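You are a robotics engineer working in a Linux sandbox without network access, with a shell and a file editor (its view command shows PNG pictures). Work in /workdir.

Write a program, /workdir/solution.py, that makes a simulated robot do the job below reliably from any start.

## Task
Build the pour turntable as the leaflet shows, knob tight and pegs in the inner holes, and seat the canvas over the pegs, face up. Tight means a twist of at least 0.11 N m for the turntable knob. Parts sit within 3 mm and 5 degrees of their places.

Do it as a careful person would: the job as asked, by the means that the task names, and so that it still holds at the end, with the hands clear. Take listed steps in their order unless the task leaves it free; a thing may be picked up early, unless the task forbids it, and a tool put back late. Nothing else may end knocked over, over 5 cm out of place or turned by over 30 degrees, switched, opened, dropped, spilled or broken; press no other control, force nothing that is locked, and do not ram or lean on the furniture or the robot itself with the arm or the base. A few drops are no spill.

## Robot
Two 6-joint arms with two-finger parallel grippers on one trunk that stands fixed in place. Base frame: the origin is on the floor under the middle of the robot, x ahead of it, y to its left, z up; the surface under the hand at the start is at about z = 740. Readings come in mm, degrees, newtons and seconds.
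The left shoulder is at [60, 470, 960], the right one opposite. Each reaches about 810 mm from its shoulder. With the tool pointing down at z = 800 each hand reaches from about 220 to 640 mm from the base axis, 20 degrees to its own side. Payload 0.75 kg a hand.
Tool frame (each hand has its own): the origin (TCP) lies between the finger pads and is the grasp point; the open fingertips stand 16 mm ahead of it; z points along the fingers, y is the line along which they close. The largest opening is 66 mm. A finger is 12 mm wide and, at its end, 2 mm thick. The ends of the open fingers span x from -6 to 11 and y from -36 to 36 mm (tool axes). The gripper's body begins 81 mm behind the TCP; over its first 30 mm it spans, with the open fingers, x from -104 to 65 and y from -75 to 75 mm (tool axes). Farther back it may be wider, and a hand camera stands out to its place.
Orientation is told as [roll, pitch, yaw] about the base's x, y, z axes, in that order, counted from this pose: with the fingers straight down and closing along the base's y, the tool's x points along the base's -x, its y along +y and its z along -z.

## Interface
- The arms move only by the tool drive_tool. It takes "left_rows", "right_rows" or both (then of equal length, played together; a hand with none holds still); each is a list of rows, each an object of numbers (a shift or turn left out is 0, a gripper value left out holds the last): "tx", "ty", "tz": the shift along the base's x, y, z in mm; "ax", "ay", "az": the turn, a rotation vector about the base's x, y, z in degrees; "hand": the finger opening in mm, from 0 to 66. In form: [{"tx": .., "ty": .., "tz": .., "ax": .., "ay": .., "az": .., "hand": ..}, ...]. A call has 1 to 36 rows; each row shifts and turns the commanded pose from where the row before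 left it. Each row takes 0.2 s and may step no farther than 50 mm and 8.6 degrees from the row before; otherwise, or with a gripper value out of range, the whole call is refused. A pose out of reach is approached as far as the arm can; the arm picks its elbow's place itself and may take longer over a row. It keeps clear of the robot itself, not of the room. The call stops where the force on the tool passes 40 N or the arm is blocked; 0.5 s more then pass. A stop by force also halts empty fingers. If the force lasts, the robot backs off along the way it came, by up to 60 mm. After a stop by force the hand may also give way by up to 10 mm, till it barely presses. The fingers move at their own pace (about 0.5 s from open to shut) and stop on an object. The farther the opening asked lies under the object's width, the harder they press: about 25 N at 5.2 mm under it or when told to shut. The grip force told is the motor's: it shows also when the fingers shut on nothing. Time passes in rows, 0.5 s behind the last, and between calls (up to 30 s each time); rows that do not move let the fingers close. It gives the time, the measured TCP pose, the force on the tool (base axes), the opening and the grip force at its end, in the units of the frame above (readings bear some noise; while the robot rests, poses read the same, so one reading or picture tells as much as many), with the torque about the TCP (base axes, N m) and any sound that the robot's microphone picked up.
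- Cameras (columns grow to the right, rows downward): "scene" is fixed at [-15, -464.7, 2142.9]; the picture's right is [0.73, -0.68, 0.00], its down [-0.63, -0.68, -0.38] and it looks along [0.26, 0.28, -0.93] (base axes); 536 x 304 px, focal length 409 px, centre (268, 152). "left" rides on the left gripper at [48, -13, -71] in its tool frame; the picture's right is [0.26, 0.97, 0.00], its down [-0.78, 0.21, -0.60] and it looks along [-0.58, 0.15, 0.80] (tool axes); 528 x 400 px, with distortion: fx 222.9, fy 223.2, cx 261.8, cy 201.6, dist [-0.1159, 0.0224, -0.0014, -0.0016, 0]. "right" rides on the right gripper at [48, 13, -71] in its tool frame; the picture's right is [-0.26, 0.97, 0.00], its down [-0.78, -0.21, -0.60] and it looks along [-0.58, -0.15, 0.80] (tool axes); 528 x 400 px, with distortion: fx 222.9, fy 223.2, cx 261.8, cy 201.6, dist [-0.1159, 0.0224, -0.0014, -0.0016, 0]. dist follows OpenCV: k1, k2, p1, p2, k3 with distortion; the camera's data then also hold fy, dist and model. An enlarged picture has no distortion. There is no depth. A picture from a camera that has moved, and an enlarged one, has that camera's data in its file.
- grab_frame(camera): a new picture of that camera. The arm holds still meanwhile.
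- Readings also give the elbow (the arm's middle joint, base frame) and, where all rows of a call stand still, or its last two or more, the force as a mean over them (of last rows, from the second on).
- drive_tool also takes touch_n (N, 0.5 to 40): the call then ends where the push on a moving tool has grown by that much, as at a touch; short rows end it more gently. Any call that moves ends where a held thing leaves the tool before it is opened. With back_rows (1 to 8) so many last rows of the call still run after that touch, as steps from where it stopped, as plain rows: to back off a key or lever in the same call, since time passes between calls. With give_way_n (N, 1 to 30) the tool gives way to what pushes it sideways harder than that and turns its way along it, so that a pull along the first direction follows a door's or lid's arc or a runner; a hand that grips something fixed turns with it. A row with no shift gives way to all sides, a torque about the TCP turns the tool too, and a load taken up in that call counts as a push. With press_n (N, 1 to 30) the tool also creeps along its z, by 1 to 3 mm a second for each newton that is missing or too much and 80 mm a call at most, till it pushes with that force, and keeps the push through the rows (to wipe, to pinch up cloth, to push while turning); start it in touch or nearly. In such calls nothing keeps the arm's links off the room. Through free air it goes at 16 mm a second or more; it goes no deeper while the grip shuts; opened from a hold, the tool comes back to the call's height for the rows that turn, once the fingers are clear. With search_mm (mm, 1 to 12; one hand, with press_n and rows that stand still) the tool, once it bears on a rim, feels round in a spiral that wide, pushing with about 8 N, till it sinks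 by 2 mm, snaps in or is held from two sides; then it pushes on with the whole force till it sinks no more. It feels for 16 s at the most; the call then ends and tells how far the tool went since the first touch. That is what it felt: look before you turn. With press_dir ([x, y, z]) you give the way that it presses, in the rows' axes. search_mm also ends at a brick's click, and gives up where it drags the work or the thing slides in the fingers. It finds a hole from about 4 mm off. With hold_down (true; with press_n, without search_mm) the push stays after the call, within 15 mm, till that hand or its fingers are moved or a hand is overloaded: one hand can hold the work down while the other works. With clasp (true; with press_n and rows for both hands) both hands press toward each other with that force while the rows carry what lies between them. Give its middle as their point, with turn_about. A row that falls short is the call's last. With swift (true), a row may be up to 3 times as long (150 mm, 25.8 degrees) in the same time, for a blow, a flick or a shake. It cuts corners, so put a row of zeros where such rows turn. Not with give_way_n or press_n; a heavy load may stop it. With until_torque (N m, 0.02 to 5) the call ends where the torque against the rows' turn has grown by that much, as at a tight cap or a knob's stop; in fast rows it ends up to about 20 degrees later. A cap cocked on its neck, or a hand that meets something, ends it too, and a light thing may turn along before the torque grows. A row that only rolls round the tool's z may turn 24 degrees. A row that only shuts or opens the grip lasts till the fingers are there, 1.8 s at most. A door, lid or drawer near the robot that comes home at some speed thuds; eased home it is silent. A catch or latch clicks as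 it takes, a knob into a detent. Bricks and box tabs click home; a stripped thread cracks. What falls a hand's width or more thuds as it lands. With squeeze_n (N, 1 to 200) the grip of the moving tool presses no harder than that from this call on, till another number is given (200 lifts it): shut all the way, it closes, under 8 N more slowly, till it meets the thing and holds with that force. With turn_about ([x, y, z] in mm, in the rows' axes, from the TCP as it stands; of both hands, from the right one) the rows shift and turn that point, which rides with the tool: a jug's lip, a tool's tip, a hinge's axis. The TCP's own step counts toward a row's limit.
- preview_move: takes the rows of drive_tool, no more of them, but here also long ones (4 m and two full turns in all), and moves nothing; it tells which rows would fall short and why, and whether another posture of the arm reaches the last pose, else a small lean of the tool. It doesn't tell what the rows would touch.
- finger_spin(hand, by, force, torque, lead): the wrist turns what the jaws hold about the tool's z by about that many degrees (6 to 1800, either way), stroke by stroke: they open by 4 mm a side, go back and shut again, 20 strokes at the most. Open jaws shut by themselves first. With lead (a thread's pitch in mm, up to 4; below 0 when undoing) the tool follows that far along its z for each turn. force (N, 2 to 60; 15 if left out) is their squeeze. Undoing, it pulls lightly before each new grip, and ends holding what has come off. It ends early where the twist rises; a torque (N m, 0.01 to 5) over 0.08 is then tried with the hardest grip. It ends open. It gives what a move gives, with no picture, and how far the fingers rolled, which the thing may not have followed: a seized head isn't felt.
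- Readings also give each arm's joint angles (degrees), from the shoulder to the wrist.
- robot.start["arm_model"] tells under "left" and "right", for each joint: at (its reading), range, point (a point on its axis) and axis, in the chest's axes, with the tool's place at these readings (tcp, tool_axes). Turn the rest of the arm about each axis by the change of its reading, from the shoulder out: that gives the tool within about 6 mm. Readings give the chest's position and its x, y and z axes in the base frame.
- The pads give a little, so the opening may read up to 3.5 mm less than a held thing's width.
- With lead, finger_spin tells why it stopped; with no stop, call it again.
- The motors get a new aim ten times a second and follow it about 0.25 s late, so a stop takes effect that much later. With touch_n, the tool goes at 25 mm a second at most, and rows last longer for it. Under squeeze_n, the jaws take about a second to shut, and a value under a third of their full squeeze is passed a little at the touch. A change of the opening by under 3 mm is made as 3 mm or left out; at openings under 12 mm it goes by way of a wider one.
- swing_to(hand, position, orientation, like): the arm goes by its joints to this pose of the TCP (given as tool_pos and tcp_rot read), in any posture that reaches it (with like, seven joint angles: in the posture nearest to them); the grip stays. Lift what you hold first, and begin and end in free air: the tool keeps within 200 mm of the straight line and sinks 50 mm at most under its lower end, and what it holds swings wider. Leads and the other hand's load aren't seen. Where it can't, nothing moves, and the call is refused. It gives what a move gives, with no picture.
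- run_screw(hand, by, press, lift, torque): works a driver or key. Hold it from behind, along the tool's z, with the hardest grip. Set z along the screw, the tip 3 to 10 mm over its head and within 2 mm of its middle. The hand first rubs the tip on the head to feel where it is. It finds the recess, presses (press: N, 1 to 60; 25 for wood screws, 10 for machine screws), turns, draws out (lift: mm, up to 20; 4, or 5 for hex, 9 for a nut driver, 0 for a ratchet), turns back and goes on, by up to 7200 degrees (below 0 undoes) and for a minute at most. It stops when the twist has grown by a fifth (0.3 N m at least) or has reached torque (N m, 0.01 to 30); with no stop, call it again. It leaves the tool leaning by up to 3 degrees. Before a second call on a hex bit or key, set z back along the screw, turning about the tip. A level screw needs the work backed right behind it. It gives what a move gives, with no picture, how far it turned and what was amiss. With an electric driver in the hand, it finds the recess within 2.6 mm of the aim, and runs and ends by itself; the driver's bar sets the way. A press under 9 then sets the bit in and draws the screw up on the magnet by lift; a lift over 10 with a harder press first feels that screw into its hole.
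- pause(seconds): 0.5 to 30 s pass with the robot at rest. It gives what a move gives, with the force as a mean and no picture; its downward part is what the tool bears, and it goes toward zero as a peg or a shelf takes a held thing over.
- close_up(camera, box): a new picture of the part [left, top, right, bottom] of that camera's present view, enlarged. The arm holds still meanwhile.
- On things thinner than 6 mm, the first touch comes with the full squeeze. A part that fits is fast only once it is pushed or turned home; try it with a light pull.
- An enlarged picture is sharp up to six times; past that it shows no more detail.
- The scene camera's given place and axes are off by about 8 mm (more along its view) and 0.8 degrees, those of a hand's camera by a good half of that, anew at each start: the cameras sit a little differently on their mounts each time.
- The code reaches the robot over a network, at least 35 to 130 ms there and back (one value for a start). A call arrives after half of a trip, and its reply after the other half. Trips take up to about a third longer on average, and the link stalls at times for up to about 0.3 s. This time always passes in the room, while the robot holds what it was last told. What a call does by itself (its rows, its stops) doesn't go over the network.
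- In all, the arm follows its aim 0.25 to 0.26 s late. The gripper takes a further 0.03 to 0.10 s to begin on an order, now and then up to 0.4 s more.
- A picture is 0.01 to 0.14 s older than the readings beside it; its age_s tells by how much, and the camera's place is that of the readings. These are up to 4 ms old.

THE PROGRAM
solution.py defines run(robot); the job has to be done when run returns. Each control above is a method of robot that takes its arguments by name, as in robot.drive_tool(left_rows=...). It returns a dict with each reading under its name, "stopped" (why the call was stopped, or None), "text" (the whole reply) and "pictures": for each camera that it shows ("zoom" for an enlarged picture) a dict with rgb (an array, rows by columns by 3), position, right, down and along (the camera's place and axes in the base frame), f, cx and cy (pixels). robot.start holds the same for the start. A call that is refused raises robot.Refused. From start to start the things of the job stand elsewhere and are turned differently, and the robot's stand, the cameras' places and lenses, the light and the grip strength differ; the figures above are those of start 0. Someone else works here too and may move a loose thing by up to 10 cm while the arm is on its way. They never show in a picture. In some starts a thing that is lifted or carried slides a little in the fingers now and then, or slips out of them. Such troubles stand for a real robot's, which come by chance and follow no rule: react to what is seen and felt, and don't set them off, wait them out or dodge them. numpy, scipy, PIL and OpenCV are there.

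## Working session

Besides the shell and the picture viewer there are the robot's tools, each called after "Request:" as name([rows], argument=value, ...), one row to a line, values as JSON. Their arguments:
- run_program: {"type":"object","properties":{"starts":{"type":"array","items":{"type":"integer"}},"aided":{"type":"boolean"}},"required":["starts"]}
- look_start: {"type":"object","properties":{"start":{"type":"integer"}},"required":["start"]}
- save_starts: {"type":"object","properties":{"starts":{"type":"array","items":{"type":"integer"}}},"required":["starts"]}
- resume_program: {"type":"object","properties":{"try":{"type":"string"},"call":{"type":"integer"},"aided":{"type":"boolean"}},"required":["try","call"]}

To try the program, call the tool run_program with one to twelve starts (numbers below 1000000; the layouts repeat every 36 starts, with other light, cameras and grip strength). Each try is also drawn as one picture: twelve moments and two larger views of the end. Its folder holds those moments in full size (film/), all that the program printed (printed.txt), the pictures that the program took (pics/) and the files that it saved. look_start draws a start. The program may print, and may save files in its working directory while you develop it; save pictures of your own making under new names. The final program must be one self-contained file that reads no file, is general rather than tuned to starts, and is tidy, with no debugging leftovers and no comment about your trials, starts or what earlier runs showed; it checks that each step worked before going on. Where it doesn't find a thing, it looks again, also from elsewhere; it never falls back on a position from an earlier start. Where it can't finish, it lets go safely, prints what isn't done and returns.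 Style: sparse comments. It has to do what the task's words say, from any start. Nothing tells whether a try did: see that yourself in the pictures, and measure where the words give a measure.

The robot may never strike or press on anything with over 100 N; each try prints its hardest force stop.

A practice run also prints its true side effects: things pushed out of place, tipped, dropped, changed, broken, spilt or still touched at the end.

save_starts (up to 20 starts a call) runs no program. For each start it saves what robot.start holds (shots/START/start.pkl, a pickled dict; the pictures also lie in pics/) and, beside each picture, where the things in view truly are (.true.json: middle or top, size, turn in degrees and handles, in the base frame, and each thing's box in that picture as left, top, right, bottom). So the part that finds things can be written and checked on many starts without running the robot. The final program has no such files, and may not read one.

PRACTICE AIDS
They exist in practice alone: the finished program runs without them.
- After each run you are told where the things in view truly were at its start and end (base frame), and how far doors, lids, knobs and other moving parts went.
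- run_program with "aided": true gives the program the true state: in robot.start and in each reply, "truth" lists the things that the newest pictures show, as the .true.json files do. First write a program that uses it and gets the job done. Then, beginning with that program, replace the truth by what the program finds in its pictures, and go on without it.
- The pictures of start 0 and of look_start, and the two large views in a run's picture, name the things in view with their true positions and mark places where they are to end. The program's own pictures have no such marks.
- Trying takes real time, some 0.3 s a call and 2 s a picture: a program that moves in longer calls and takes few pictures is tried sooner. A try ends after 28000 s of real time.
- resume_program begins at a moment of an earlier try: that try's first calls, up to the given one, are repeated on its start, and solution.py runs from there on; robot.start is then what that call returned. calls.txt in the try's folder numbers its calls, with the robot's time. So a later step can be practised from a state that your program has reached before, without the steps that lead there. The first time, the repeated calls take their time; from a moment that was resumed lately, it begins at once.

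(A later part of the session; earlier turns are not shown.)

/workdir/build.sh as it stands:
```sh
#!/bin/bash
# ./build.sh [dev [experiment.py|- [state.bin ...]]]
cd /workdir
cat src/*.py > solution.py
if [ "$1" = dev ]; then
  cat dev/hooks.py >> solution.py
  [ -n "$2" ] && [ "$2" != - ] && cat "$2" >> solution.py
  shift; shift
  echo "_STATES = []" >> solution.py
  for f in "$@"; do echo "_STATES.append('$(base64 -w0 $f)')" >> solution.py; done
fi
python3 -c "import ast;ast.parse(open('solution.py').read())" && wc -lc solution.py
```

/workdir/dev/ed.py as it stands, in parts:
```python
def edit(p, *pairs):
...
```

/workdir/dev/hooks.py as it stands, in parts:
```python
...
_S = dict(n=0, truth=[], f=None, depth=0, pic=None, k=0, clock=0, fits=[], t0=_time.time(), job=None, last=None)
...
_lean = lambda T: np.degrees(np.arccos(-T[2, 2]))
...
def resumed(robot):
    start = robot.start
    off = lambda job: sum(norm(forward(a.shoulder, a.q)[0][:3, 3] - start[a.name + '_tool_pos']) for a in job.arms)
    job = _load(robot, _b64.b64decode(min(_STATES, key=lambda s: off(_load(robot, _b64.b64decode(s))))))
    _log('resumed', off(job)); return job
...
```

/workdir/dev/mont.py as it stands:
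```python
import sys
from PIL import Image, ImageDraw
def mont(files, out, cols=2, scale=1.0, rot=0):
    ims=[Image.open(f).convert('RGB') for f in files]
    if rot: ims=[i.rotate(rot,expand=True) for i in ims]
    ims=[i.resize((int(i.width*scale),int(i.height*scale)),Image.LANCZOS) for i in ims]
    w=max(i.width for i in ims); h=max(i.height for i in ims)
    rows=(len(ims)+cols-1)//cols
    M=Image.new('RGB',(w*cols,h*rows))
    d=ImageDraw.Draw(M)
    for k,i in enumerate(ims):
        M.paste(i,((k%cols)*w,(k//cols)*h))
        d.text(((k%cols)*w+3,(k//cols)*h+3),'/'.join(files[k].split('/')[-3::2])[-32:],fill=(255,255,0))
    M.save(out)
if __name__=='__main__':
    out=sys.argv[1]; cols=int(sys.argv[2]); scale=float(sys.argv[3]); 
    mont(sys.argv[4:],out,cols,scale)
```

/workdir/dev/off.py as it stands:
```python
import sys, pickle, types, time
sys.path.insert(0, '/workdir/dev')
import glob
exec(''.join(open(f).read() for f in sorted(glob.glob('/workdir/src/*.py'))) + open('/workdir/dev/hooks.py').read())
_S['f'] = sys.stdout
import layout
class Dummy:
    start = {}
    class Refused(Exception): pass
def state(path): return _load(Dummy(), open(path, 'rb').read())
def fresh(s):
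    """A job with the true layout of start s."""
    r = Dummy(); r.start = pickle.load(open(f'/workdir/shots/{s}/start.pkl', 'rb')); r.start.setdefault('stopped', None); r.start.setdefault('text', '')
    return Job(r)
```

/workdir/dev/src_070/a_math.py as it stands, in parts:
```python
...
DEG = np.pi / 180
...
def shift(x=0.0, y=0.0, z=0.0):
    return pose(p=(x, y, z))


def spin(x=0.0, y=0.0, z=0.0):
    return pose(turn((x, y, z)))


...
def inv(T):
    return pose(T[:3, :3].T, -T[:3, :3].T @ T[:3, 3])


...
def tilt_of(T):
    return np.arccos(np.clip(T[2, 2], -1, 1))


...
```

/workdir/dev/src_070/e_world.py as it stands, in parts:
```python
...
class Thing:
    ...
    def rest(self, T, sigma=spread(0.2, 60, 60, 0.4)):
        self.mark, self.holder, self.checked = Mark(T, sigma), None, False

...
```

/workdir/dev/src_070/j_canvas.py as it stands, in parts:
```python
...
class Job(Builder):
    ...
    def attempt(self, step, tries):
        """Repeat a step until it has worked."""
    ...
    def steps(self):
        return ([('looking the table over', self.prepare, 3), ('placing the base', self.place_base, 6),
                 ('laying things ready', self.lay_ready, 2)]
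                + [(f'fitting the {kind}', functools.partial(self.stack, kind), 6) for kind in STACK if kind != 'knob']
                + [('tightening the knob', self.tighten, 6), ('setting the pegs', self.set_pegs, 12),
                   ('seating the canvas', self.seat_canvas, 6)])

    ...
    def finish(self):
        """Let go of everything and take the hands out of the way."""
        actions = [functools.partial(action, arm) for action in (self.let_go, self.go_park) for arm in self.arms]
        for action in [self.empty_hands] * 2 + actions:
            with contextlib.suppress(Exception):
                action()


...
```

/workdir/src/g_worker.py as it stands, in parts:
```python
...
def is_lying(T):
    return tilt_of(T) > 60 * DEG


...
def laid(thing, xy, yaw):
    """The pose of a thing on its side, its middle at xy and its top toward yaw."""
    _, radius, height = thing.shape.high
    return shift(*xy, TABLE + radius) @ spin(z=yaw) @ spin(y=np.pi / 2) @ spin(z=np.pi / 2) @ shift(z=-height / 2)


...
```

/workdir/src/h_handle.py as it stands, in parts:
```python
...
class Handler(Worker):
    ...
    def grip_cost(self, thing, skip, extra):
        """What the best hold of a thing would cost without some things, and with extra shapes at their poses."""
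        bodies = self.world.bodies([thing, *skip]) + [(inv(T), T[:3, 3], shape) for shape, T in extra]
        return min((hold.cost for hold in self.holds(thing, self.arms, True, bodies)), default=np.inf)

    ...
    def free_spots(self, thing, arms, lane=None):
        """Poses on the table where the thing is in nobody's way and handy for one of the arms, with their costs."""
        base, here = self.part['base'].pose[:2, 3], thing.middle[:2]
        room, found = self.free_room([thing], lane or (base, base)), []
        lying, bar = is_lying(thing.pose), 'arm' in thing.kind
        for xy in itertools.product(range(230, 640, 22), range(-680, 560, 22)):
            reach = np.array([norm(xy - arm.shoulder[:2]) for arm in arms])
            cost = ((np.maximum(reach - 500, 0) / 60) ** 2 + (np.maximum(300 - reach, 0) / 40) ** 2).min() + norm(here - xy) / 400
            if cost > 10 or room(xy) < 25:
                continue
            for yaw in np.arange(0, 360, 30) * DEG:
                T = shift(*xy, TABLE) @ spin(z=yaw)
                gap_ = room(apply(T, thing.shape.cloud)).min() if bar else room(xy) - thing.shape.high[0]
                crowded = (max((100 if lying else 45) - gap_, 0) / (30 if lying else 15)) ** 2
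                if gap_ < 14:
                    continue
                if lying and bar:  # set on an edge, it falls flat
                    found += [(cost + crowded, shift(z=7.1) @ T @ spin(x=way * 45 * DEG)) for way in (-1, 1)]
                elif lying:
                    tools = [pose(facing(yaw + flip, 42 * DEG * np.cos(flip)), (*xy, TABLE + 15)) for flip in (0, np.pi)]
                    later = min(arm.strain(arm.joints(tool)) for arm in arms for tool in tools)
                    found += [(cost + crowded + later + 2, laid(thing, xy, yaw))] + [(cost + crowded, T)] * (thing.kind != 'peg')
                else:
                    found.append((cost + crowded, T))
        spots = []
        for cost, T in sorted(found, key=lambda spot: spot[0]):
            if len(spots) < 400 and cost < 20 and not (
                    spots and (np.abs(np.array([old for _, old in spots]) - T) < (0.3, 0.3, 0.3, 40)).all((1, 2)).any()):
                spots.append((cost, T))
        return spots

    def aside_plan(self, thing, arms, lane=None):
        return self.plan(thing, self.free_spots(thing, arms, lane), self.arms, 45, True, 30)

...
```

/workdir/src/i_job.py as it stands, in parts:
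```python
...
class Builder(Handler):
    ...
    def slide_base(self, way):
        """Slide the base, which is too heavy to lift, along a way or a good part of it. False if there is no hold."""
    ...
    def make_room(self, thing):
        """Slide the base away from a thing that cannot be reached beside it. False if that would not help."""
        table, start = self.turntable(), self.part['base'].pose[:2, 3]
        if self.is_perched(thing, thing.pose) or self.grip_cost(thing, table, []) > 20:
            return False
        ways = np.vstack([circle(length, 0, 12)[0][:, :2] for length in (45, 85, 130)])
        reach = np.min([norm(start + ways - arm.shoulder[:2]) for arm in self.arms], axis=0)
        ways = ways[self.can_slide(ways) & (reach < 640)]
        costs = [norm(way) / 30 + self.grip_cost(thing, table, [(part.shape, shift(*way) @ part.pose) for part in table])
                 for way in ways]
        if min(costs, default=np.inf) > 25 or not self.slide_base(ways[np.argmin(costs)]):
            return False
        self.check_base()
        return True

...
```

```bash
cd /workdir && python3 - <<'E'
exec(open('/workdir/dev/ed.py').read())
edit('src/h_handle.py', """                    found += [(cost + crowded + later + 2, laid(thing, xy, yaw))] + [(cost + crowded, T)] * (thing.kind != 'peg')
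""", """                    found.append((cost + crowded + later + 4, laid(thing, xy, yaw)))
                    if thing.kind != 'peg':
                        found.append((cost + crowded, shift(z=thing.shape.high[0] / 2) @ T @ spin(x=30 * DEG)))
""", """        spots = []
        for cost, T in sorted(found, key=lambda spot: spot[0]):
            if len(spots) < 400""", """        upright, sideways = [], []
        for cost, T in sorted(found, key=lambda spot: spot[0]):
            spots = sideways if is_lying(T) else upright
            if len(spots) < 400""", """                spots.append((cost, T))
        return spots
""", """                spots.append((cost, T))
        return upright + sideways
""", "later + 4, laid", "later + 2, laid", """                if lying and bar:  # set on an edge, it falls flat
""", """                if lying and bar:
""", '''"""Poses on the table where the thing is in nobody's way and handy for one of the arms, with their costs."""''',
'''"""Poses on the table where the thing is in nobody's way and handy for one of the arms, with their costs.

        A flat thing that stands on its edge is set down at a slant, so that it falls flat.
        """''')
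edit('src/i_job.py', "if min(costs, default=np.inf) > 25 or not self.slide_base(ways[np.argmin(costs)]):",
 "if min(costs, default=np.inf) > min(25, self.grip_cost(thing, [], [])) or not self.slide_base(ways[np.argmin(costs)]):")
E
cat > dev/t75.py <<'E'
exec(open('/workdir/dev/off.py').read())
job = state('/workdir/runs/073_start1107/state_1358.bin')
c = job.part['collar']
for kind in ('collar', 'bearing', 'knob'):
  t0 = Thing(kind); c.kind, c.shape, c.grip = kind, t0.shape, t0.grip
  for xy in ((538, -304), (330, -420), (620, -480), (300, -200)):
    for yaw in range(0, 360, 90):
        c.rest(laid(c, xy, (yaw + 20) * DEG)); t = time.time(); _S['f'] = open('/dev/null', 'w')
        h = job.aside_plan(c, [job.right])
        print(kind, xy, yaw, h and (round(h.cost, 1), int(_lean(h.tool)), int(tilt_of(h.goal) / DEG), int(_lean(h.goal @ inv(c.pose) @ h.tool))), round(time.time() - t, 1), end=' | ')
    print()
E
awk 'length>130' src/*.py; python3 dev/t75.py | sed 's/np.float64//g'; cat dev/x15.py
```

```text
collar (538, -304) 0 ((0.5), 11, 29, 48) 2.9 | collar (538, -304) 90 ((0.4), 18, 29, 42) 3.6 | collar (538, -304) 180 ((0.2), 18, 29, 42) 3.1 | collar (538, -304) 270 ((0.4), 18, 29, 42) 3.5 | 
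collar (330, -420) 0 ((0.9), 40, 29, 19) 3.2 | collar (330, -420) 90 ((0.6), 18, 29, 42) 4.2 | collar (330, -420) 180 ((2.3), 11, 90, 11) 5.3 | collar (330, -420) 270 ((0.6), 18, 29, 42) 4.2 | 
collar (620, -480) 0 ((2.5), 0, 90, 0) 5.4 | collar (620, -480) 90 ((0.6), 18, 29, 42) 3.1 | collar (620, -480) 180 ((0.6), 18, 29, 42) 2.8 | collar (620, -480) 270 ((1.6), 11, 29, 48) 4.1 | 
collar (300, -200) 0 ((0.7), 40, 29, 19) 3.1 | collar (300, -200) 90 ((0.7), 18, 29, 42) 3.7 | collar (300, -200) 180 ((1.3), 18, 29, 42) 5.2 | collar (300, -200) 270 ((0.4), 18, 29, 42) 3.7 | 
bearing (538, -304) 0 ((0.5), 11, 29, 48) 2.7 | bearing (538, -304) 90 ((0.4), 18, 29, 42) 3.3 | bearing (538, -304) 180 ((0.2), 18, 29, 42) 2.9 | bearing (538, -304) 270 ((0.4), 18, 29, 42) 3.2 | 
bearing (330, -420) 0 ((0.9), 40, 29, 19) 2.9 | bearing (330, -420) 90 ((0.5), 18, 29, 42) 3.9 | bearing (330, -420) 180 ((2.3), 11, 90, 11) 5.0 | bearing (330, -420) 270 ((0.6), 18, 29, 42) 4.0 | 
bearing (620, -480) 0 ((2.5), 0, 90, 0) 5.3 | bearing (620, -480) 90 ((0.7), 18, 29, 42) 3.0 | bearing (620, -480) 180 ((0.6), 18, 29, 42) 2.7 | bearing (620, -480) 270 ((1.6), 11, 29, 48) 3.9 | 
bearing (300, -200) 0 ((0.7), 40, 29, 19) 3.0 | bearing (300, -200) 90 ((0.7), 18, 29, 42) 3.4 | bearing (300, -200) 180 ((1.2), 18, 29, 42) 4.4 | bearing (300, -200) 270 ((0.4), 18, 29, 42) 3.6 | 
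knob (538, -304) 0 ((0.5), 11, 29, 48) 2.8 | knob (538, -304) 90 ((0.4), 18, 29, 42) 3.3 | knob (538, -304) 180 ((0.2), 18, 29, 42) 2.9 | knob (538, -304) 270 ((0.4), 18, 29, 42) 3.2 | 
knob (330, -420) 0 ((0.9), 40, 29, 19) 2.9 | knob (330, -420) 90 ((0.5), 18, 29, 42) 4.0 | knob (330, -420) 180 ((2.3), 11, 90, 11) 5.1 | knob (330, -420) 270 ((0.6), 18, 29, 42) 4.1 | 
knob (620, -480) 0 ((2.5), 0, 90, 0) 5.3 | knob (620, -480) 90 ((0.7), 18, 29, 42) 3.0 | knob (620, -480) 180 ((0.6), 18, 29, 42) 2.8 | knob (620, -480) 270 ((1.6), 11, 29, 48) 4.2 | 
knob (300, -200) 0 ((0.7), 40, 29, 19) 3.0 | knob (300, -200) 90 ((0.7), 18, 29, 42) 3.7 | knob (300, -200) 180 ((1.2), 18, 29, 42) 5.1 | knob (300, -200) 270 ((0.4), 18, 29, 42) 3.6 | 
def experiment(robot):
    job = resumed(robot)
    job.attempt(job.set_pegs, 12)
    job.attempt(job.seat_canvas, 6)
    job.finish()
```

```bash
cd /workdir && python3 - <<'E'
exec(open('/workdir/dev/ed.py').read())
edit('src/h_handle.py', """                    found.append((cost + crowded + later + 2, laid(thing, xy, yaw)))
""", """                    found.append((cost + crowded + later + (2 if thing.kind == 'peg' else 6), laid(thing, xy, yaw)))
""")
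E
cat > dev/x16.py <<'E'
def experiment(robot):
    job = resumed(robot)
    for name, step, tries in job.steps()[7:]:
        job.attempt(step, tries)
    job.finish()
E
python3 - <<'E'
exec(open('/workdir/dev/off.py').read())
job = state('/workdir/runs/073_start1107/state_1358.bin'); print([s[0] for s in job.steps()][7:], job.station)
E
tail -2 runs/073_start1107/calls.txt; ./build.sh dev dev/x16.py runs/073_start1107/state_1358.bin
```

```text
['fitting the collar', 'tightening the knob', 'setting the pegs', 'seating the canvas'] [418.3 -50.2]
1357 3322.0 s close_up
1358 3327.8 s drive_tool
  2705 253441 solution.py
```

Request:
resume_program(try="073_start1107", call=1358, aided=true)

```text
start 1107: the program ran to its end; ended at 4164 s after 590 calls; force stops 0; side effects: none; picture: runs/074_start1107/film.png
truly, at the start (base frame, mm): turntable base middle [445.0, 5.0, 790.0], turned 42.0 degrees; thrust bearing middle [501.0, -395.0, 746.0], turned 31.0 degrees; turntable hub middle [548.0, -204.0, 756.0], turned 26.0 degrees; blue turntable arm middle [298.0, -439.0, 746.0], turned -83.0 degrees; silver turntable arm middle [390.0, -365.0, 746.0], turned -85.0 degrees; brass collar middle [541.0, -319.0, 746.0], turned -12.0 degrees; canvas peg middle [386.0, 449.0, 762.0], turned -13.0 degrees; canvas peg middle [316.0, 268.0, 762.0], turned -2.0 degrees; canvas peg middle [260.0, 103.0, 762.0], turned 154.0 degrees; canvas peg middle [257.0, -37.0, 762.0], turned 67.0 degrees; class canvas middle [465.0, 260.0, 793.0], turned -90.0 degrees; turntable knob middle [550.0, -476.0, 747.0], turned 168.0 degrees
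truly, at the end (base frame, mm): turntable base middle [409.0, -64.0, 790.0], turned 122.0 degrees; turntable hub middle [409.0, -63.0, 797.0], turned 120.0 degrees; blue turntable arm middle [409.0, -63.0, 813.0], turned 121.0 degrees; silver turntable arm middle [409.0, -63.0, 813.0], turned 33.0 degrees; canvas peg middle [361.0, 15.0, 830.0], turned -11.0 degrees; canvas peg middle [332.0, -113.0, 830.0], turned -31.0 degrees; class canvas middle [410.0, -63.0, 852.0], turned -103.0 degrees
```

```bash
cd /workdir && ./build.sh >/dev/null; grep -v "plan collar none" runs/074_start1107/log.txt | awk '/attempt.*tighten/{exit} /collar|TROUBLE|attempt|creep/' | cut -c1-170 | tail -24; grep -E "TROUBLE|seated|END" runs/074_start1107/log.txt | cut -c1-140; grep -B4 "cannot be made out in the fingers" runs/073_start1103/log.txt | cut -c1-150
```

```text
1358 attempt ('collar',) t=0 real=0
1374   creep -> 0.2 n 9 entry: lat 1.1 1.2 0.8 ang 0.8 F0 3.7 after: maxlat 0.8 maxFxy 1.2 maxF 0.0 end F 3.9 2.5 2.9
1382  plan collar right cost 0.5 lean 12 open 44 q [ 21.  55.  60.  -4.  77. -21.] -> [ 538. -306.  746.] q [   3.   62.   58.   42.   88. -129.]
1382  move_aside collar
1382   plan collar right cost 0.5 lean 12 open 44 q [ 21.  55.  60.  -4.  77. -21.] -> [ 538. -306.  746.] q [   3.   62.   58.   42.   88. -129.]
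1384   see r collar share 0.96 n 105 d 143 off 1.1 err [3.  1.8 0.4] tilt 90.1/90
1384   learn collar [ 534.5 -308.3  753. ] err [2.9 1.8 1. ] tilt 90.0/90
1395   creep -> -0.5 n 9 entry: lat 1.1 0.6 0.7 ang 0.2 F0 1.8 after: maxlat 0.7 maxFxy 2.8 maxF 0.0 end F 2.4 2.4 2.7
1399   see r collar share 1.00 n 46 d 93 off 0.1 err [2.3 1.6 0.1] tilt 90.7/89 moved [ 0.  -0.2 -0.   0.1  0.   0.1]
1401   see r collar share 1.00 n 46 d 93 off 0.1 err [3.5 1.9 0.4] tilt 29.9/150 moved [ 0.  -0.1 -0.   0.   0.  -0. ]
1412   creep -> 2.6 n 11 entry: lat 0.2 0.6 0.8 ang 0.3 F0 2.8 after: maxlat 0.8 maxFxy 10.5 maxF 0.0 end F 2.8 3.6 6.5
1417  inspect collar
1419   see r collar share 0.92 n 133 d 172 off 5.6 err [ 4.   1.5 -0.3] tilt 0.1/180
1419   learn collar [ 535.9 -300.6  740. ] err [ 3.9  1.4 -0. ] tilt 0.0/180
1419  plan collar right cost 6.3 lean 0 open 44 q [19. 47. 77.  0. 58.  4.] -> [407. -59. 819.] q [49. 45. 62.  0. 74. 36.]
1421  see r collar share 0.95 n 131 d 140 off 1.4 err [2.8 2.  0.3] tilt 0.1/180
1421  learn collar [ 534.9 -300.   740. ] err [2.9 2.  0. ] tilt 0.0/180
1433  creep -> 0.1 n 10 entry: lat 1.8 2.2 2.1 ang 0.7 F0 2.2 after: maxlat 2.1 maxFxy 1.9 maxF 0.0 end F 1.7 2.2 2.5
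1437  see r collar share 0.98 n 93 d 102 off 1.1 err [2.3 2.4 0.4] tilt 0.7/179 moved [ 0.5  0.   0.   0.6 -0.2  0.9]
1441  see r collar share 0.98 n 91 d 102 off 0.1 err [1.5 0.8 1.1] tilt 0.6/180 moved [ 0.1 -0.2  0.   0.   0.1 -0.1]
1454  creep -> 16.8 n 13 entry: lat 0.9 1.1 0.7 ang 0.3 F0 1.9 after: maxlat 1.0 maxFxy 3.4 maxF 2.7 end F 2.1 2.8 7.0
1463  creep -> 3.9 n 5 entry: lat 0.3 ang 0.5 F0 2.4 after: maxlat 0.7 maxFxy 7.6 maxF 2.4 end F 1.2 2.8 9.5
1468  see r collar share 0.92 n 91 d 139 off 0.4 err [1.9 1.5 0.8] tilt 0.6/180
1942  seated [2.9 0.7] [-0.1  0.1  0.1  0.2  0.7 -2.7] [([410.0, -63.0, 850.0], -103.0, 0), ([409.0, -64.0, 790.0], 122.0, 0)]
1942  seated [2.9 0.7] [-0.1  0.1  0.1  0.2  0.7 -2.7] [([410.0, -63.0, 850.0], -103.0, 0), ([409.0, -64.0, 790.0], 122.0, 0)]
1942  seated [2.9 0.7] [-0.1  0.1  0.1  0.2  0.7 -2.7] [([410.0, -63.0, 850.0], -103.0, 0), ([409.0, -64.0, 790.0], 122.0, 0)]
1942  seated [2.9 0.7] [-0.1  0.1  0.1  0.2  0.7 -2.7] [([410.0, -63.0, 850.0], -103.0, 0), ([409.0, -64.0, 790.0], 122.0, 0)]
1946  seated [0.9 0.8] [-0.1  0.1  0.1  0.5  0.6  0.7] [([410.0, -63.0, 852.0], -103.0, 0), ([409.0, -64.0, 790.0], 122.0, 0)]
1948 END t=4164 real=1054 in calls 1004
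```

```bash
cd /workdir && ./build.sh && awk 'length>130' src/*.py | head; wc -l solution.py; cp solution.py dev/solution_075.py; rm -rf dev/src_075; cp -r src dev/src_075; python -c "import ast;ast.parse(open('solution.py').read())"; grep -n "open(\|pickle\|truth\|DEV" solution.py | head
```

```text
  2514 127913 solution.py
2514 solution.py
```

Request:
run_program(starts=[213,214,215,216,217,218,219,220,221,222,223,224], aided=false)

```text
start 213: the program ran to its end; ended at 1289 s after 1011 calls; force stops 0; side effects: none; picture: runs/075_start213/film.png
truly, at the start (base frame, mm): turntable base middle [546.0, 72.0, 790.0], turned 107.0 degrees; thrust bearing middle [481.0, -127.0, 746.0], turned -153.0 degrees; turntable hub middle [615.0, -193.0, 756.0], turned -14.0 degrees; blue turntable arm middle [385.0, -239.0, 746.0], turned -93.0 degrees; silver turntable arm middle [596.0, -447.0, 746.0], turned -26.0 degrees; brass collar middle [486.0, -183.0, 746.0], turned -76.0 degrees; canvas peg middle [390.0, 510.0, 751.0], turned 3.0 degrees; canvas peg middle [385.0, 385.0, 767.0], turned -90.0 degrees; canvas peg middle [433.0, 366.0, 762.0], turned 179.0 degrees; canvas peg middle [363.0, 177.0, 762.0], turned 128.0 degrees; class canvas middle [565.0, 360.0, 793.0], turned -90.0 degrees; turntable knob middle [651.0, -332.0, 747.0], turned 160.0 degrees
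truly, at the end (base frame, mm): turntable base middle [415.0, -41.0, 790.0], turned 117.0 degrees; thrust bearing middle [415.0, -41.0, 775.0], turned -175.0 degrees; turntable hub middle [416.0, -41.0, 797.0], turned 28.0 degrees; blue turntable arm middle [416.0, -41.0, 813.0], turned -151.0 degrees; silver turntable arm middle [416.0, -41.0, 813.0], turned 120.0 degrees; brass collar middle [415.0, -41.0, 825.0], turned 156.0 degrees; canvas peg middle [335.0, -86.0, 830.0], turned -31.0 degrees; canvas peg middle [370.0, 38.0, 830.0], turned -148.0 degrees; canvas peg middle [496.0, 4.0, 830.0], turned 135.0 degrees; canvas peg middle [463.0, -122.0, 830.0], turned -178.0 degrees; class canvas middle [415.0, -42.0, 852.0], turned -105.0 degrees; turntable knob middle [415.0, -41.0, 839.0], turned -37.0 degrees
Trying again: the blue arm slipped out of the fingers.
The turntable is built and the canvas is seated.

start 214: the program ran to its end; ended at 985 s after 796 calls; force stops 0; side effects: none; picture: runs/075_start214/film.png
truly, at the start (base frame, mm): turntable base middle [448.0, -19.0, 790.0], turned -97.0 degrees; thrust bearing middle [704.0, -354.0, 746.0], turned 140.0 degrees; turntable hub middle [558.0, -274.0, 756.0], turned -167.0 degrees; blue turntable arm middle [424.0, -266.0, 746.0], turned -79.0 degrees; silver turntable arm middle [429.0, -511.0, 746.0], turned 179.0 degrees; brass collar middle [298.0, -219.0, 746.0], turned 36.0 degrees; canvas peg middle [406.0, 441.0, 762.0], turned 179.0 degrees; canvas peg middle [382.0, 355.0, 762.0], turned -83.0 degrees; canvas peg middle [363.0, 238.0, 762.0], turned -42.0 degrees; canvas peg middle [375.0, 121.0, 762.0], turned -36.0 degrees; class canvas middle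 [515.0, 260.0, 793.0], turned -90.0 degrees; turntable knob middle [613.0, -412.0, 747.0], turned -31.0 degrees
truly, at the end (base frame, mm): turntable base middle [365.0, -23.0, 790.0], turned -118.0 degrees; turntable hub middle [366.0, -23.0, 797.0], turned -148.0 degrees; blue turntable arm middle [366.0, -23.0, 813.0], turned -148.0 degrees; silver turntable arm middle [366.0, -23.0, 813.0], turned -59.0 degrees; canvas peg middle [318.0, 56.0, 830.0], turned 120.0 degrees; canvas peg middle [444.0, 26.0, 830.0], turned -47.0 degrees; canvas peg middle [287.0, -72.0, 830.0], turned -173.0 degrees; canvas peg middle [414.0, -102.0, 830.0], turned 6.0 degrees; class canvas middle [366.0, -23.0, 852.0], turned -103.0 degrees
Trying again: the hub is no longer where it was.
The turntable is built and the canvas is seated.

start 215: the program ran to its end; ended at 1066 s after 851 calls; force stops 0; side effects: none; picture: runs/075_start215/film.png
truly, at the start (base frame, mm): turntable base middle [471.0, -63.0, 790.0], turned -145.0 degrees; thrust bearing middle [654.0, -528.0, 746.0], turned 144.0 degrees; turntable hub middle [548.0, -292.0, 756.0], turned 9.0 degrees; blue turntable arm middle [365.0, -386.0, 746.0], turned -92.0 degrees; silver turntable arm middle [425.0, -328.0, 746.0], turned -93.0 degrees; brass collar middle [679.0, -312.0, 746.0], turned 178.0 degrees; canvas peg middle [455.0, 486.0, 762.0], turned -101.0 degrees; canvas peg middle [480.0, 433.0, 762.0], turned -60.0 degrees; canvas peg middle [434.0, 186.0, 762.0], turned 137.0 degrees; canvas peg middle [476.0, 86.0, 762.0], turned 4.0 degrees; class canvas middle [565.0, 260.0, 793.0], turned -90.0 degrees; turntable knob middle [673.0, -259.0, 747.0], turned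 134.0 degrees
truly, at the end (base frame, mm): turntable base middle [413.0, -65.0, 790.0], turned -163.0 degrees; turntable hub middle [413.0, -65.0, 797.0], turned -62.0 degrees; blue turntable arm middle [414.0, -65.0, 813.0], turned 118.0 degrees; silver turntable arm middle [413.0, -65.0, 813.0], turned -153.0 degrees; canvas peg middle [495.0, -23.0, 830.0], turned 47.0 degrees; canvas peg middle [370.0, 16.0, 830.0], turned -167.0 degrees; canvas peg middle [457.0, -146.0, 831.0], turned -19.0 degrees; canvas peg middle [331.0, -107.0, 830.0], turned -74.0 degrees; class canvas middle [413.0, -65.0, 853.0], turned -108.0 degrees
The turntable is built and the canvas is seated.

start 216: the program ran to its end; ended at 1185 s after 887 calls; force stops 0; side effects: none; picture: runs/075_start216/film.png
truly, at the start (base frame, mm): turntable base middle [501.0, -198.0, 790.0], turned 95.0 degrees; thrust bearing middle [273.0, -528.0, 746.0], turned 94.0 degrees; turntable hub middle [489.0, -374.0, 756.0], turned 75.0 degrees; blue turntable arm middle [374.0, -481.0, 746.0], turned -96.0 degrees; silver turntable arm middle [279.0, -153.0, 746.0], turned 94.0 degrees; brass collar middle [480.0, -493.0, 746.0], turned 42.0 degrees; canvas peg middle [390.0, 360.0, 762.0], turned -59.0 degrees; canvas peg middle [285.0, 185.0, 767.0], turned -90.0 degrees; canvas peg middle [285.0, 135.0, 767.0], turned -90.0 degrees; canvas peg middle [415.0, 15.0, 762.0], turned 83.0 degrees; class canvas middle [465.0, 160.0, 793.0], turned -90.0 degrees; turntable knob middle [490.0, -566.0, 747.0], turned 80.0 degrees; turntable leaflet middle [719.0, -207.0, 873.0], turned -90.0 degrees
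truly, at the end (base frame, mm): turntable base middle [420.0, -115.0, 790.0], turned 92.0 degrees; turntable hub middle [420.0, -115.0, 797.0], turned 42.0 degrees; blue turntable arm middle [420.0, -116.0, 813.0], turned -47.0 degrees; silver turntable arm middle [420.0, -116.0, 813.0], turned 42.0 degrees; canvas peg middle [488.0, -54.0, 830.0], turned -138.0 degrees; canvas peg middle [351.0, -177.0, 830.0], turned -129.0 degrees; canvas peg middle [483.0, -184.0, 830.0], turned 160.0 degrees; canvas peg middle [357.0, -48.0, 830.0], turned 114.0 degrees; class canvas middle [418.0, -115.0, 852.0], turned -92.0 degrees
Trying again: the blue arm is no longer where it was.
The turntable is built and the canvas is seated.

start 217: the program ran to its end; ended at 1131 s after 911 calls; force stops 0; side effects: none; picture: runs/075_start217/film.png
truly, at the start (base frame, mm): turntable base middle [393.0, 32.0, 790.0], turned 105.0 degrees; thrust bearing middle [575.0, -123.0, 746.0], turned -6.0 degrees; turntable hub middle [388.0, -199.0, 756.0], turned 90.0 degrees; blue turntable arm middle [267.0, -273.0, 746.0], turned -92.0 degrees; silver turntable arm middle [305.0, -350.0, 746.0], turned -90.0 degrees; brass collar middle [531.0, -186.0, 746.0], turned 136.0 degrees; canvas peg middle [257.0, 413.0, 762.0], turned 86.0 degrees; canvas peg middle [269.0, 329.0, 762.0], turned 87.0 degrees; canvas peg middle [272.0, 269.0, 762.0], turned 144.0 degrees; canvas peg middle [257.0, -17.0, 762.0], turned -114.0 degrees; class canvas middle [415.0, 260.0, 793.0], turned -90.0 degrees; turntable knob middle [560.0, -276.0, 747.0], turned -72.0 degrees
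truly, at the end (base frame, mm): turntable base middle [347.0, -16.0, 790.0], turned 102.0 degrees; thrust bearing middle [347.0, -16.0, 775.0], turned 23.0 degrees; turntable hub middle [347.0, -16.0, 797.0], turned 103.0 degrees; blue turntable arm middle [347.0, -16.0, 813.0], turned -166.0 degrees; silver turntable arm middle [347.0, -16.0, 813.0], turned 105.0 degrees; brass collar middle [347.0, -16.0, 825.0], turned 127.0 degrees; canvas peg middle [323.0, 74.0, 830.0], turned 10.0 degrees; canvas peg middle [257.0, -37.0, 830.0], turned 99.0 degrees; canvas peg middle [437.0, 7.0, 830.0], turned -42.0 degrees; canvas peg middle [370.0, -105.0, 830.0], turned -160.0 degrees; class canvas middle [347.0, -15.0, 852.0], turned -121.0 degrees
The turntable is built and the canvas is seated.

start 218: the program ran to its end; ended at 1256 s after 1003 calls; force stops 0; side effects: none; picture: runs/075_start218/film.png
truly, at the start (base frame, mm): turntable base middle [507.0, -143.0, 790.0], turned -102.0 degrees; thrust bearing middle [449.0, -314.0, 746.0], turned -84.0 degrees; turntable hub middle [528.0, -426.0, 756.0], turned -2.0 degrees; blue turntable arm middle [301.0, -388.0, 746.0], turned -91.0 degrees; silver turntable arm middle [400.0, -441.0, 746.0], turned -91.0 degrees; brass collar middle [701.0, -498.0, 746.0], turned 51.0 degrees; canvas peg middle [378.0, 335.0, 762.0], turned 100.0 degrees; canvas peg middle [375.0, 215.0, 751.0], turned -91.0 degrees; canvas peg middle [382.0, 42.0, 762.0], turned -18.0 degrees; canvas peg middle [380.0, -243.0, 762.0], turned 36.0 degrees; class canvas middle [515.0, 160.0, 793.0], turned -90.0 degrees; turntable knob middle [704.0, -267.0, 747.0], turned -171.0 degrees
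truly, at the end (base frame, mm): turntable base middle [417.0, -117.0, 790.0], turned -107.0 degrees; thrust bearing middle [416.0, -116.0, 775.0], turned -42.0 degrees; turntable hub middle [417.0, -116.0, 797.0], turned -41.0 degrees; blue turntable arm middle [417.0, -116.0, 813.0], turned 138.0 degrees; silver turntable arm middle [417.0, -116.0, 813.0], turned -131.0 degrees; canvas peg middle [477.0, -46.0, 830.0], turned -31.0 degrees; canvas peg middle [349.0, -54.0, 830.0], turned 140.0 degrees; canvas peg middle [356.0, -186.0, 830.0], turned 43.0 degrees; canvas peg middle [485.0, -179.0, 830.0], turned 90.0 degrees; class canvas middle [418.0, -117.0, 852.0], turned -86.0 degrees
The turntable is built and the canvas is seated.

start 219: the program ran to its end; ended at 1156 s after 931 calls; force stops 0; side effects: none; picture: runs/075_start219/film.png
truly, at the start (base frame, mm): turntable base middle [601.0, -158.0, 790.0], turned -85.0 degrees; thrust bearing middle [634.0, -488.0, 746.0], turned 110.0 degrees; turntable hub middle [517.0, -334.0, 756.0], turned -85.0 degrees; blue turntable arm middle [292.0, -453.0, 746.0], turned -96.0 degrees; silver turntable arm middle [413.0, -213.0, 746.0], turned 82.0 degrees; brass collar middle [658.0, -408.0, 746.0], turned 0.0 degrees; canvas peg middle [323.0, 324.0, 762.0], turned -157.0 degrees; canvas peg middle [335.0, 185.0, 767.0], turned -90.0 degrees; canvas peg middle [364.0, 121.0, 762.0], turned -14.0 degrees; canvas peg middle [314.0, -287.0, 762.0], turned -150.0 degrees; class canvas middle [515.0, 160.0, 793.0], turned -90.0 degrees; turntable knob middle [553.0, -528.0, 747.0], turned 112.0 degrees
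truly, at the end (base frame, mm): turntable base middle [418.0, -125.0, 790.0], turned -151.0 degrees; turntable hub middle [418.0, -125.0, 797.0], turned -53.0 degrees; blue turntable arm middle [418.0, -124.0, 813.0], turned -141.0 degrees; silver turntable arm middle [418.0, -125.0, 813.0], turned 129.0 degrees; canvas peg middle [361.0, -53.0, 830.0], turned -85.0 degrees; canvas peg middle [476.0, -197.0, 830.0], turned -23.0 degrees; canvas peg middle [347.0, -182.0, 830.0], turned -58.0 degrees; canvas peg middle [491.0, -66.0, 830.0], turned -111.0 degrees; class canvas middle [418.0, -125.0, 852.0], turned -96.0 degrees
The turntable is built and the canvas is seated.

start 220: the program ran to its end; ended at 1168 s after 911 calls; force stops 0; side effects: none; picture: runs/075_start220/film.png
truly, at the start (base frame, mm): turntable base middle [434.0, 68.0, 790.0], turned -120.0 degrees; thrust bearing middle [635.0, -97.0, 746.0], turned 55.0 degrees; turntable hub middle [435.0, -163.0, 756.0], turned 85.0 degrees; blue turntable arm middle [234.0, -262.0, 746.0], turned -99.0 degrees; silver turntable arm middle [305.0, -250.0, 746.0], turned -90.0 degrees; brass collar middle [494.0, -263.0, 746.0], turned -91.0 degrees; canvas peg middle [275.0, 506.0, 762.0], turned -16.0 degrees; canvas peg middle [273.0, 312.0, 762.0], turned -138.0 degrees; canvas peg middle [264.0, 265.0, 762.0], turned -118.0 degrees; canvas peg middle [294.0, 83.0, 762.0], turned -139.0 degrees; class canvas middle [415.0, 360.0, 793.0], turned -90.0 degrees; turntable knob middle [256.0, -23.0, 747.0], turned -94.0 degrees; turntable leaflet middle [691.0, 164.0, 873.0], turned -89.0 degrees
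truly, at the end (base frame, mm): turntable base middle [399.0, -61.0, 790.0], turned -104.0 degrees; turntable hub middle [399.0, -62.0, 797.0], turned 135.0 degrees; blue turntable arm middle [399.0, -61.0, 813.0], turned 43.0 degrees; silver turntable arm middle [399.0, -62.0, 813.0], turned -45.0 degrees; canvas peg middle [334.0, 3.0, 830.0], turned -179.0 degrees; canvas peg middle [331.0, -124.0, 830.0], turned 3.0 degrees; canvas peg middle [466.0, 1.0, 830.0], turned -53.0 degrees; canvas peg middle [464.0, -127.0, 830.0], turned 116.0 degrees; class canvas middle [398.0, -62.0, 852.0], turned -91.0 degrees
The turntable is built and the canvas is seated.

start 221: the program ran to its end; ended at 1217 s after 926 calls; force stops 0; side effects: none; picture: runs/075_start221/film.png
truly, at the start (base frame, mm): turntable base middle [450.0, -9.0, 790.0], turned 76.0 degrees; thrust bearing middle [371.0, -388.0, 746.0], turned -156.0 degrees; turntable hub middle [649.0, -225.0, 756.0], turned 166.0 degrees; blue turntable arm middle [468.0, -496.0, 746.0], turned -174.0 degrees; silver turntable arm middle [447.0, -228.0, 746.0], turned 32.0 degrees; brass collar middle [296.0, -171.0, 746.0], turned -177.0 degrees; canvas peg middle [304.0, 430.0, 762.0], turned -62.0 degrees; canvas peg middle [379.0, 286.0, 762.0], turned 64.0 degrees; canvas peg middle [335.0, 285.0, 767.0], turned -90.0 degrees; canvas peg middle [384.0, 175.0, 762.0], turned -114.0 degrees; class canvas middle [515.0, 310.0, 793.0], turned -90.0 degrees; turntable knob middle [671.0, -387.0, 747.0], turned 138.0 degrees
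truly, at the end (base frame, mm): turntable base middle [405.0, -69.0, 790.0], turned 68.0 degrees; turntable hub middle [406.0, -69.0, 797.0], turned -151.0 degrees; blue turntable arm middle [406.0, -69.0, 813.0], turned -149.0 degrees; silver turntable arm middle [406.0, -69.0, 813.0], turned 119.0 degrees; canvas peg middle [361.0, 12.0, 830.0], turned -63.0 degrees; canvas peg middle [485.0, -21.0, 830.0], turned 41.0 degrees; canvas peg middle [327.0, -117.0, 830.0], turned 109.0 degrees; canvas peg middle [451.0, -151.0, 830.0], turned -160.0 degrees; class canvas middle [405.0, -69.0, 852.0], turned -105.0 degrees
The turntable is built and the canvas is seated.

start 222: the program ran to its end; ended at 1098 s after 908 calls; force stops 0; side effects: none; picture: runs/075_start222/film.png
truly, at the start (base frame, mm): turntable base middle [484.0, -90.0, 790.0], turned -80.0 degrees; thrust bearing middle [635.0, -426.0, 746.0], turned -132.0 degrees; turntable hub middle [552.0, -255.0, 756.0], turned 2.0 degrees; blue turntable arm middle [358.0, -185.0, 746.0], turned -92.0 degrees; silver turntable arm middle [512.0, -465.0, 746.0], turned -111.0 degrees; brass collar middle [649.0, -305.0, 746.0], turned 158.0 degrees; canvas peg middle [360.0, 370.0, 762.0], turned -99.0 degrees; canvas peg middle [373.0, 242.0, 762.0], turned 58.0 degrees; canvas peg middle [335.0, 185.0, 767.0], turned -90.0 degrees; canvas peg middle [345.0, 49.0, 762.0], turned -71.0 degrees; class canvas middle [515.0, 210.0, 793.0], turned -90.0 degrees; turntable knob middle [638.0, -137.0, 747.0], turned 104.0 degrees
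truly, at the end (base frame, mm): turntable base middle [460.0, -88.0, 790.0], turned -84.0 degrees; turntable hub middle [460.0, -87.0, 797.0], turned 37.0 degrees; blue turntable arm middle [460.0, -87.0, 813.0], turned -142.0 degrees; silver turntable arm middle [460.0, -87.0, 813.0], turned -52.0 degrees; canvas peg middle [403.0, -14.0, 830.0], turned 149.0 degrees; canvas peg middle [387.0, -143.0, 831.0], turned -9.0 degrees; canvas peg middle [515.0, -160.0, 830.0], turned -28.0 degrees; canvas peg middle [533.0, -29.0, 830.0], turned -74.0 degrees; class canvas middle [459.0, -87.0, 852.0], turned -97.0 degrees
The turntable is built and the canvas is seated.

start 223: the program ran to its end; ended at 1127 s after 856 calls; force stops 0; side effects: none; picture: runs/075_start223/film.png
truly, at the start (base frame, mm): turntable base middle [480.0, 78.0, 790.0], turned 1.0 degrees; thrust bearing middle [279.0, -372.0, 746.0], turned 65.0 degrees; turntable hub middle [547.0, -134.0, 756.0], turned 47.0 degrees; blue turntable arm middle [296.0, -134.0, 746.0], turned 92.0 degrees; silver turntable arm middle [355.0, -300.0, 746.0], turned -90.0 degrees; brass collar middle [426.0, -326.0, 746.0], turned -51.0 degrees; canvas peg middle [252.0, 391.0, 762.0], turned -63.0 degrees; canvas peg middle [285.0, 335.0, 767.0], turned -90.0 degrees; canvas peg middle [285.0, 285.0, 767.0], turned -90.0 degrees; canvas peg middle [277.0, 73.0, 762.0], turned -54.0 degrees; class canvas middle [465.0, 310.0, 793.0], turned -90.0 degrees; turntable knob middle [353.0, -51.0, 747.0], turned -6.0 degrees
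truly, at the end (base frame, mm): turntable base middle [396.0, -38.0, 790.0], turned 22.0 degrees; turntable hub middle [396.0, -38.0, 797.0], turned 43.0 degrees; blue turntable arm middle [396.0, -38.0, 813.0], turned 42.0 degrees; silver turntable arm middle [396.0, -38.0, 813.0], turned -47.0 degrees; canvas peg middle [333.0, 30.0, 830.0], turned -111.0 degrees; canvas peg middle [464.0, 25.0, 830.0], turned -25.0 degrees; canvas peg middle [327.0, -100.0, 830.0], turned -52.0 degrees; class canvas middle [397.0, -38.0, 852.0], turned -92.0 degrees
The turntable is built and the canvas is seated.

start 224: the program ran to its end; ended at 1460 s after 1006 calls; force stops 0; side effects: none; picture: runs/075_start224/film.png
truly, at the start (base frame, mm): turntable base middle [507.0, -11.0, 790.0], turned -78.0 degrees; thrust bearing middle [412.0, -165.0, 746.0], turned -25.0 degrees; turntable hub middle [323.0, -325.0, 756.0], turned -87.0 degrees; blue turntable arm middle [220.0, -387.0, 746.0], turned -96.0 degrees; silver turntable arm middle [479.0, -507.0, 746.0], turned 159.0 degrees; brass collar middle [329.0, -69.0, 746.0], turned -90.0 degrees; canvas peg middle [256.0, 412.0, 762.0], turned -47.0 degrees; canvas peg middle [235.0, 285.0, 767.0], turned -90.0 degrees; canvas peg middle [235.0, 235.0, 767.0], turned -90.0 degrees; canvas peg middle [362.0, 118.0, 762.0], turned -161.0 degrees; class canvas middle [415.0, 260.0, 793.0], turned -90.0 degrees; turntable knob middle [271.0, -176.0, 747.0], turned -130.0 degrees
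truly, at the end (base frame, mm): turntable base middle [367.0, -34.0, 790.0], turned -124.0 degrees; thrust bearing middle [367.0, -34.0, 775.0], turned -40.0 degrees; turntable hub middle [367.0, -33.0, 797.0], turned -64.0 degrees; blue turntable arm middle [367.0, -34.0, 813.0], turned 116.0 degrees; silver turntable arm middle [367.0, -34.0, 813.0], turned -154.0 degrees; brass collar middle [367.0, -34.0, 825.0], turned -106.0 degrees; canvas peg middle [408.0, -117.0, 830.0], turned 97.0 degrees; canvas peg middle [326.0, 49.0, 831.0], turned 167.0 degrees; canvas peg middle [284.0, -74.0, 830.0], turned -47.0 degrees; canvas peg middle [449.0, 6.0, 831.0], turned -111.0 degrees; class canvas middle [367.0, -33.0, 852.0], turned -109.0 degrees; turntable knob middle [367.0, -34.0, 839.0], turned -39.0 degrees
Trying again: the peg could not be made out.
Trying again: the peg could not be made out.
The turntable is built and the canvas is seated.
```

View /workdir/runs/075_start223/film.png

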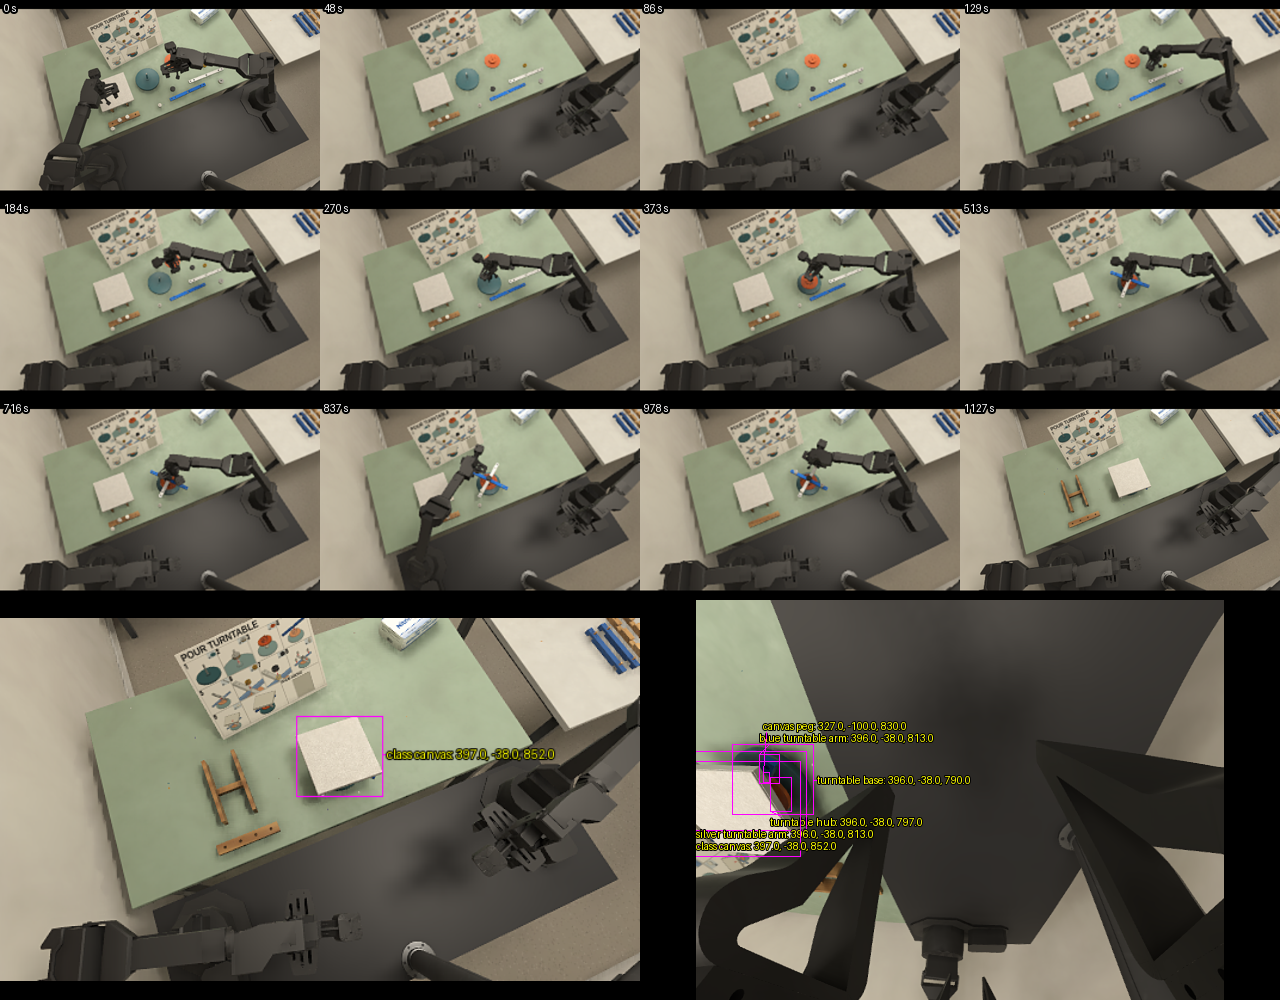

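```bash
cd /workdir && ls runs/075_start223 runs/075_start223/film && ls runs/075_start223/pics | tail -30 && tail -5 runs/075_start223/calls.txt | cut -c1-300; cmp solution.py dev/solution_075.py && echo same
```

```text
runs/075_start223:
calls.txt
film
film.png
pics
printed.txt
solution.py

runs/075_start223/film:
00_0s.png
01_48s.png
02_86s.png
03_129s.png
04_184s.png
05_270s.png
06_373s.png
07_513s.png
08_716s.png
09_837s.png
10_978s.png
11_1127s.png
795_zoom.json
795_zoom.png
797_zoom.json
797_zoom.png
846_zoom.json
846_zoom.png
850_zoom.json
850_zoom.png
851_zoom.json
851_zoom.png
855_zoom.json
855_zoom.png
860_zoom.json
860_zoom.png
862_zoom.json
862_zoom.png
882_zoom.json
882_zoom.png
883_zoom.json
883_zoom.png
887_zoom.json
887_zoom.png
892_zoom.json
892_zoom.png
898_zoom.json
898_zoom.png
906_zoom.json
906_zoom.png
910_zoom.json
910_zoom.png
852 1112.7 s drive_tool
853 1114.9 s drive_tool
854 1115.0 s close_up
855 1120.3 s drive_tool
856 1127.3 s drive_tool
same
```

```bash
cd /workdir && ls runs/075_start223/pics/*.png | tail -32 | tr '\n' ' '; python dev/mont.py /tmp/m223.png 4 0.6 $(ls runs/075_start223/pics/*.png | tail -20)
```

```text
runs/075_start223/pics/660_zoom.png runs/075_start223/pics/662_zoom.png runs/075_start223/pics/664_zoom.png runs/075_start223/pics/704_zoom.png runs/075_start223/pics/707_zoom.png runs/075_start223/pics/708_zoom.png runs/075_start223/pics/711_zoom.png runs/075_start223/pics/714_zoom.png runs/075_start223/pics/729_zoom.png runs/075_start223/pics/731_zoom.png runs/075_start223/pics/733_zoom.png runs/075_start223/pics/770_zoom.png runs/075_start223/pics/773_zoom.png runs/075_start223/pics/774_zoom.png runs/075_start223/pics/777_zoom.png runs/075_start223/pics/779_zoom.png runs/075_start223/pics/793_zoom.png runs/075_start223/pics/795_zoom.png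 runs/075_start223/pics/797_zoom.png runs/075_start223/pics/846_zoom.png runs/075_start223/pics/850_zoom.png runs/075_start223/pics/851_zoom.png runs/075_start223/pics/855_zoom.png runs/075_start223/pics/860_zoom.png runs/075_start223/pics/862_zoom.png runs/075_start223/pics/882_zoom.png runs/075_start223/pics/883_zoom.png runs/075_start223/pics/887_zoom.png runs/075_start223/pics/892_zoom.png runs/075_start223/pics/898_zoom.png runs/075_start223/pics/906_zoom.png runs/075_start223/pics/910_zoom.png 
```

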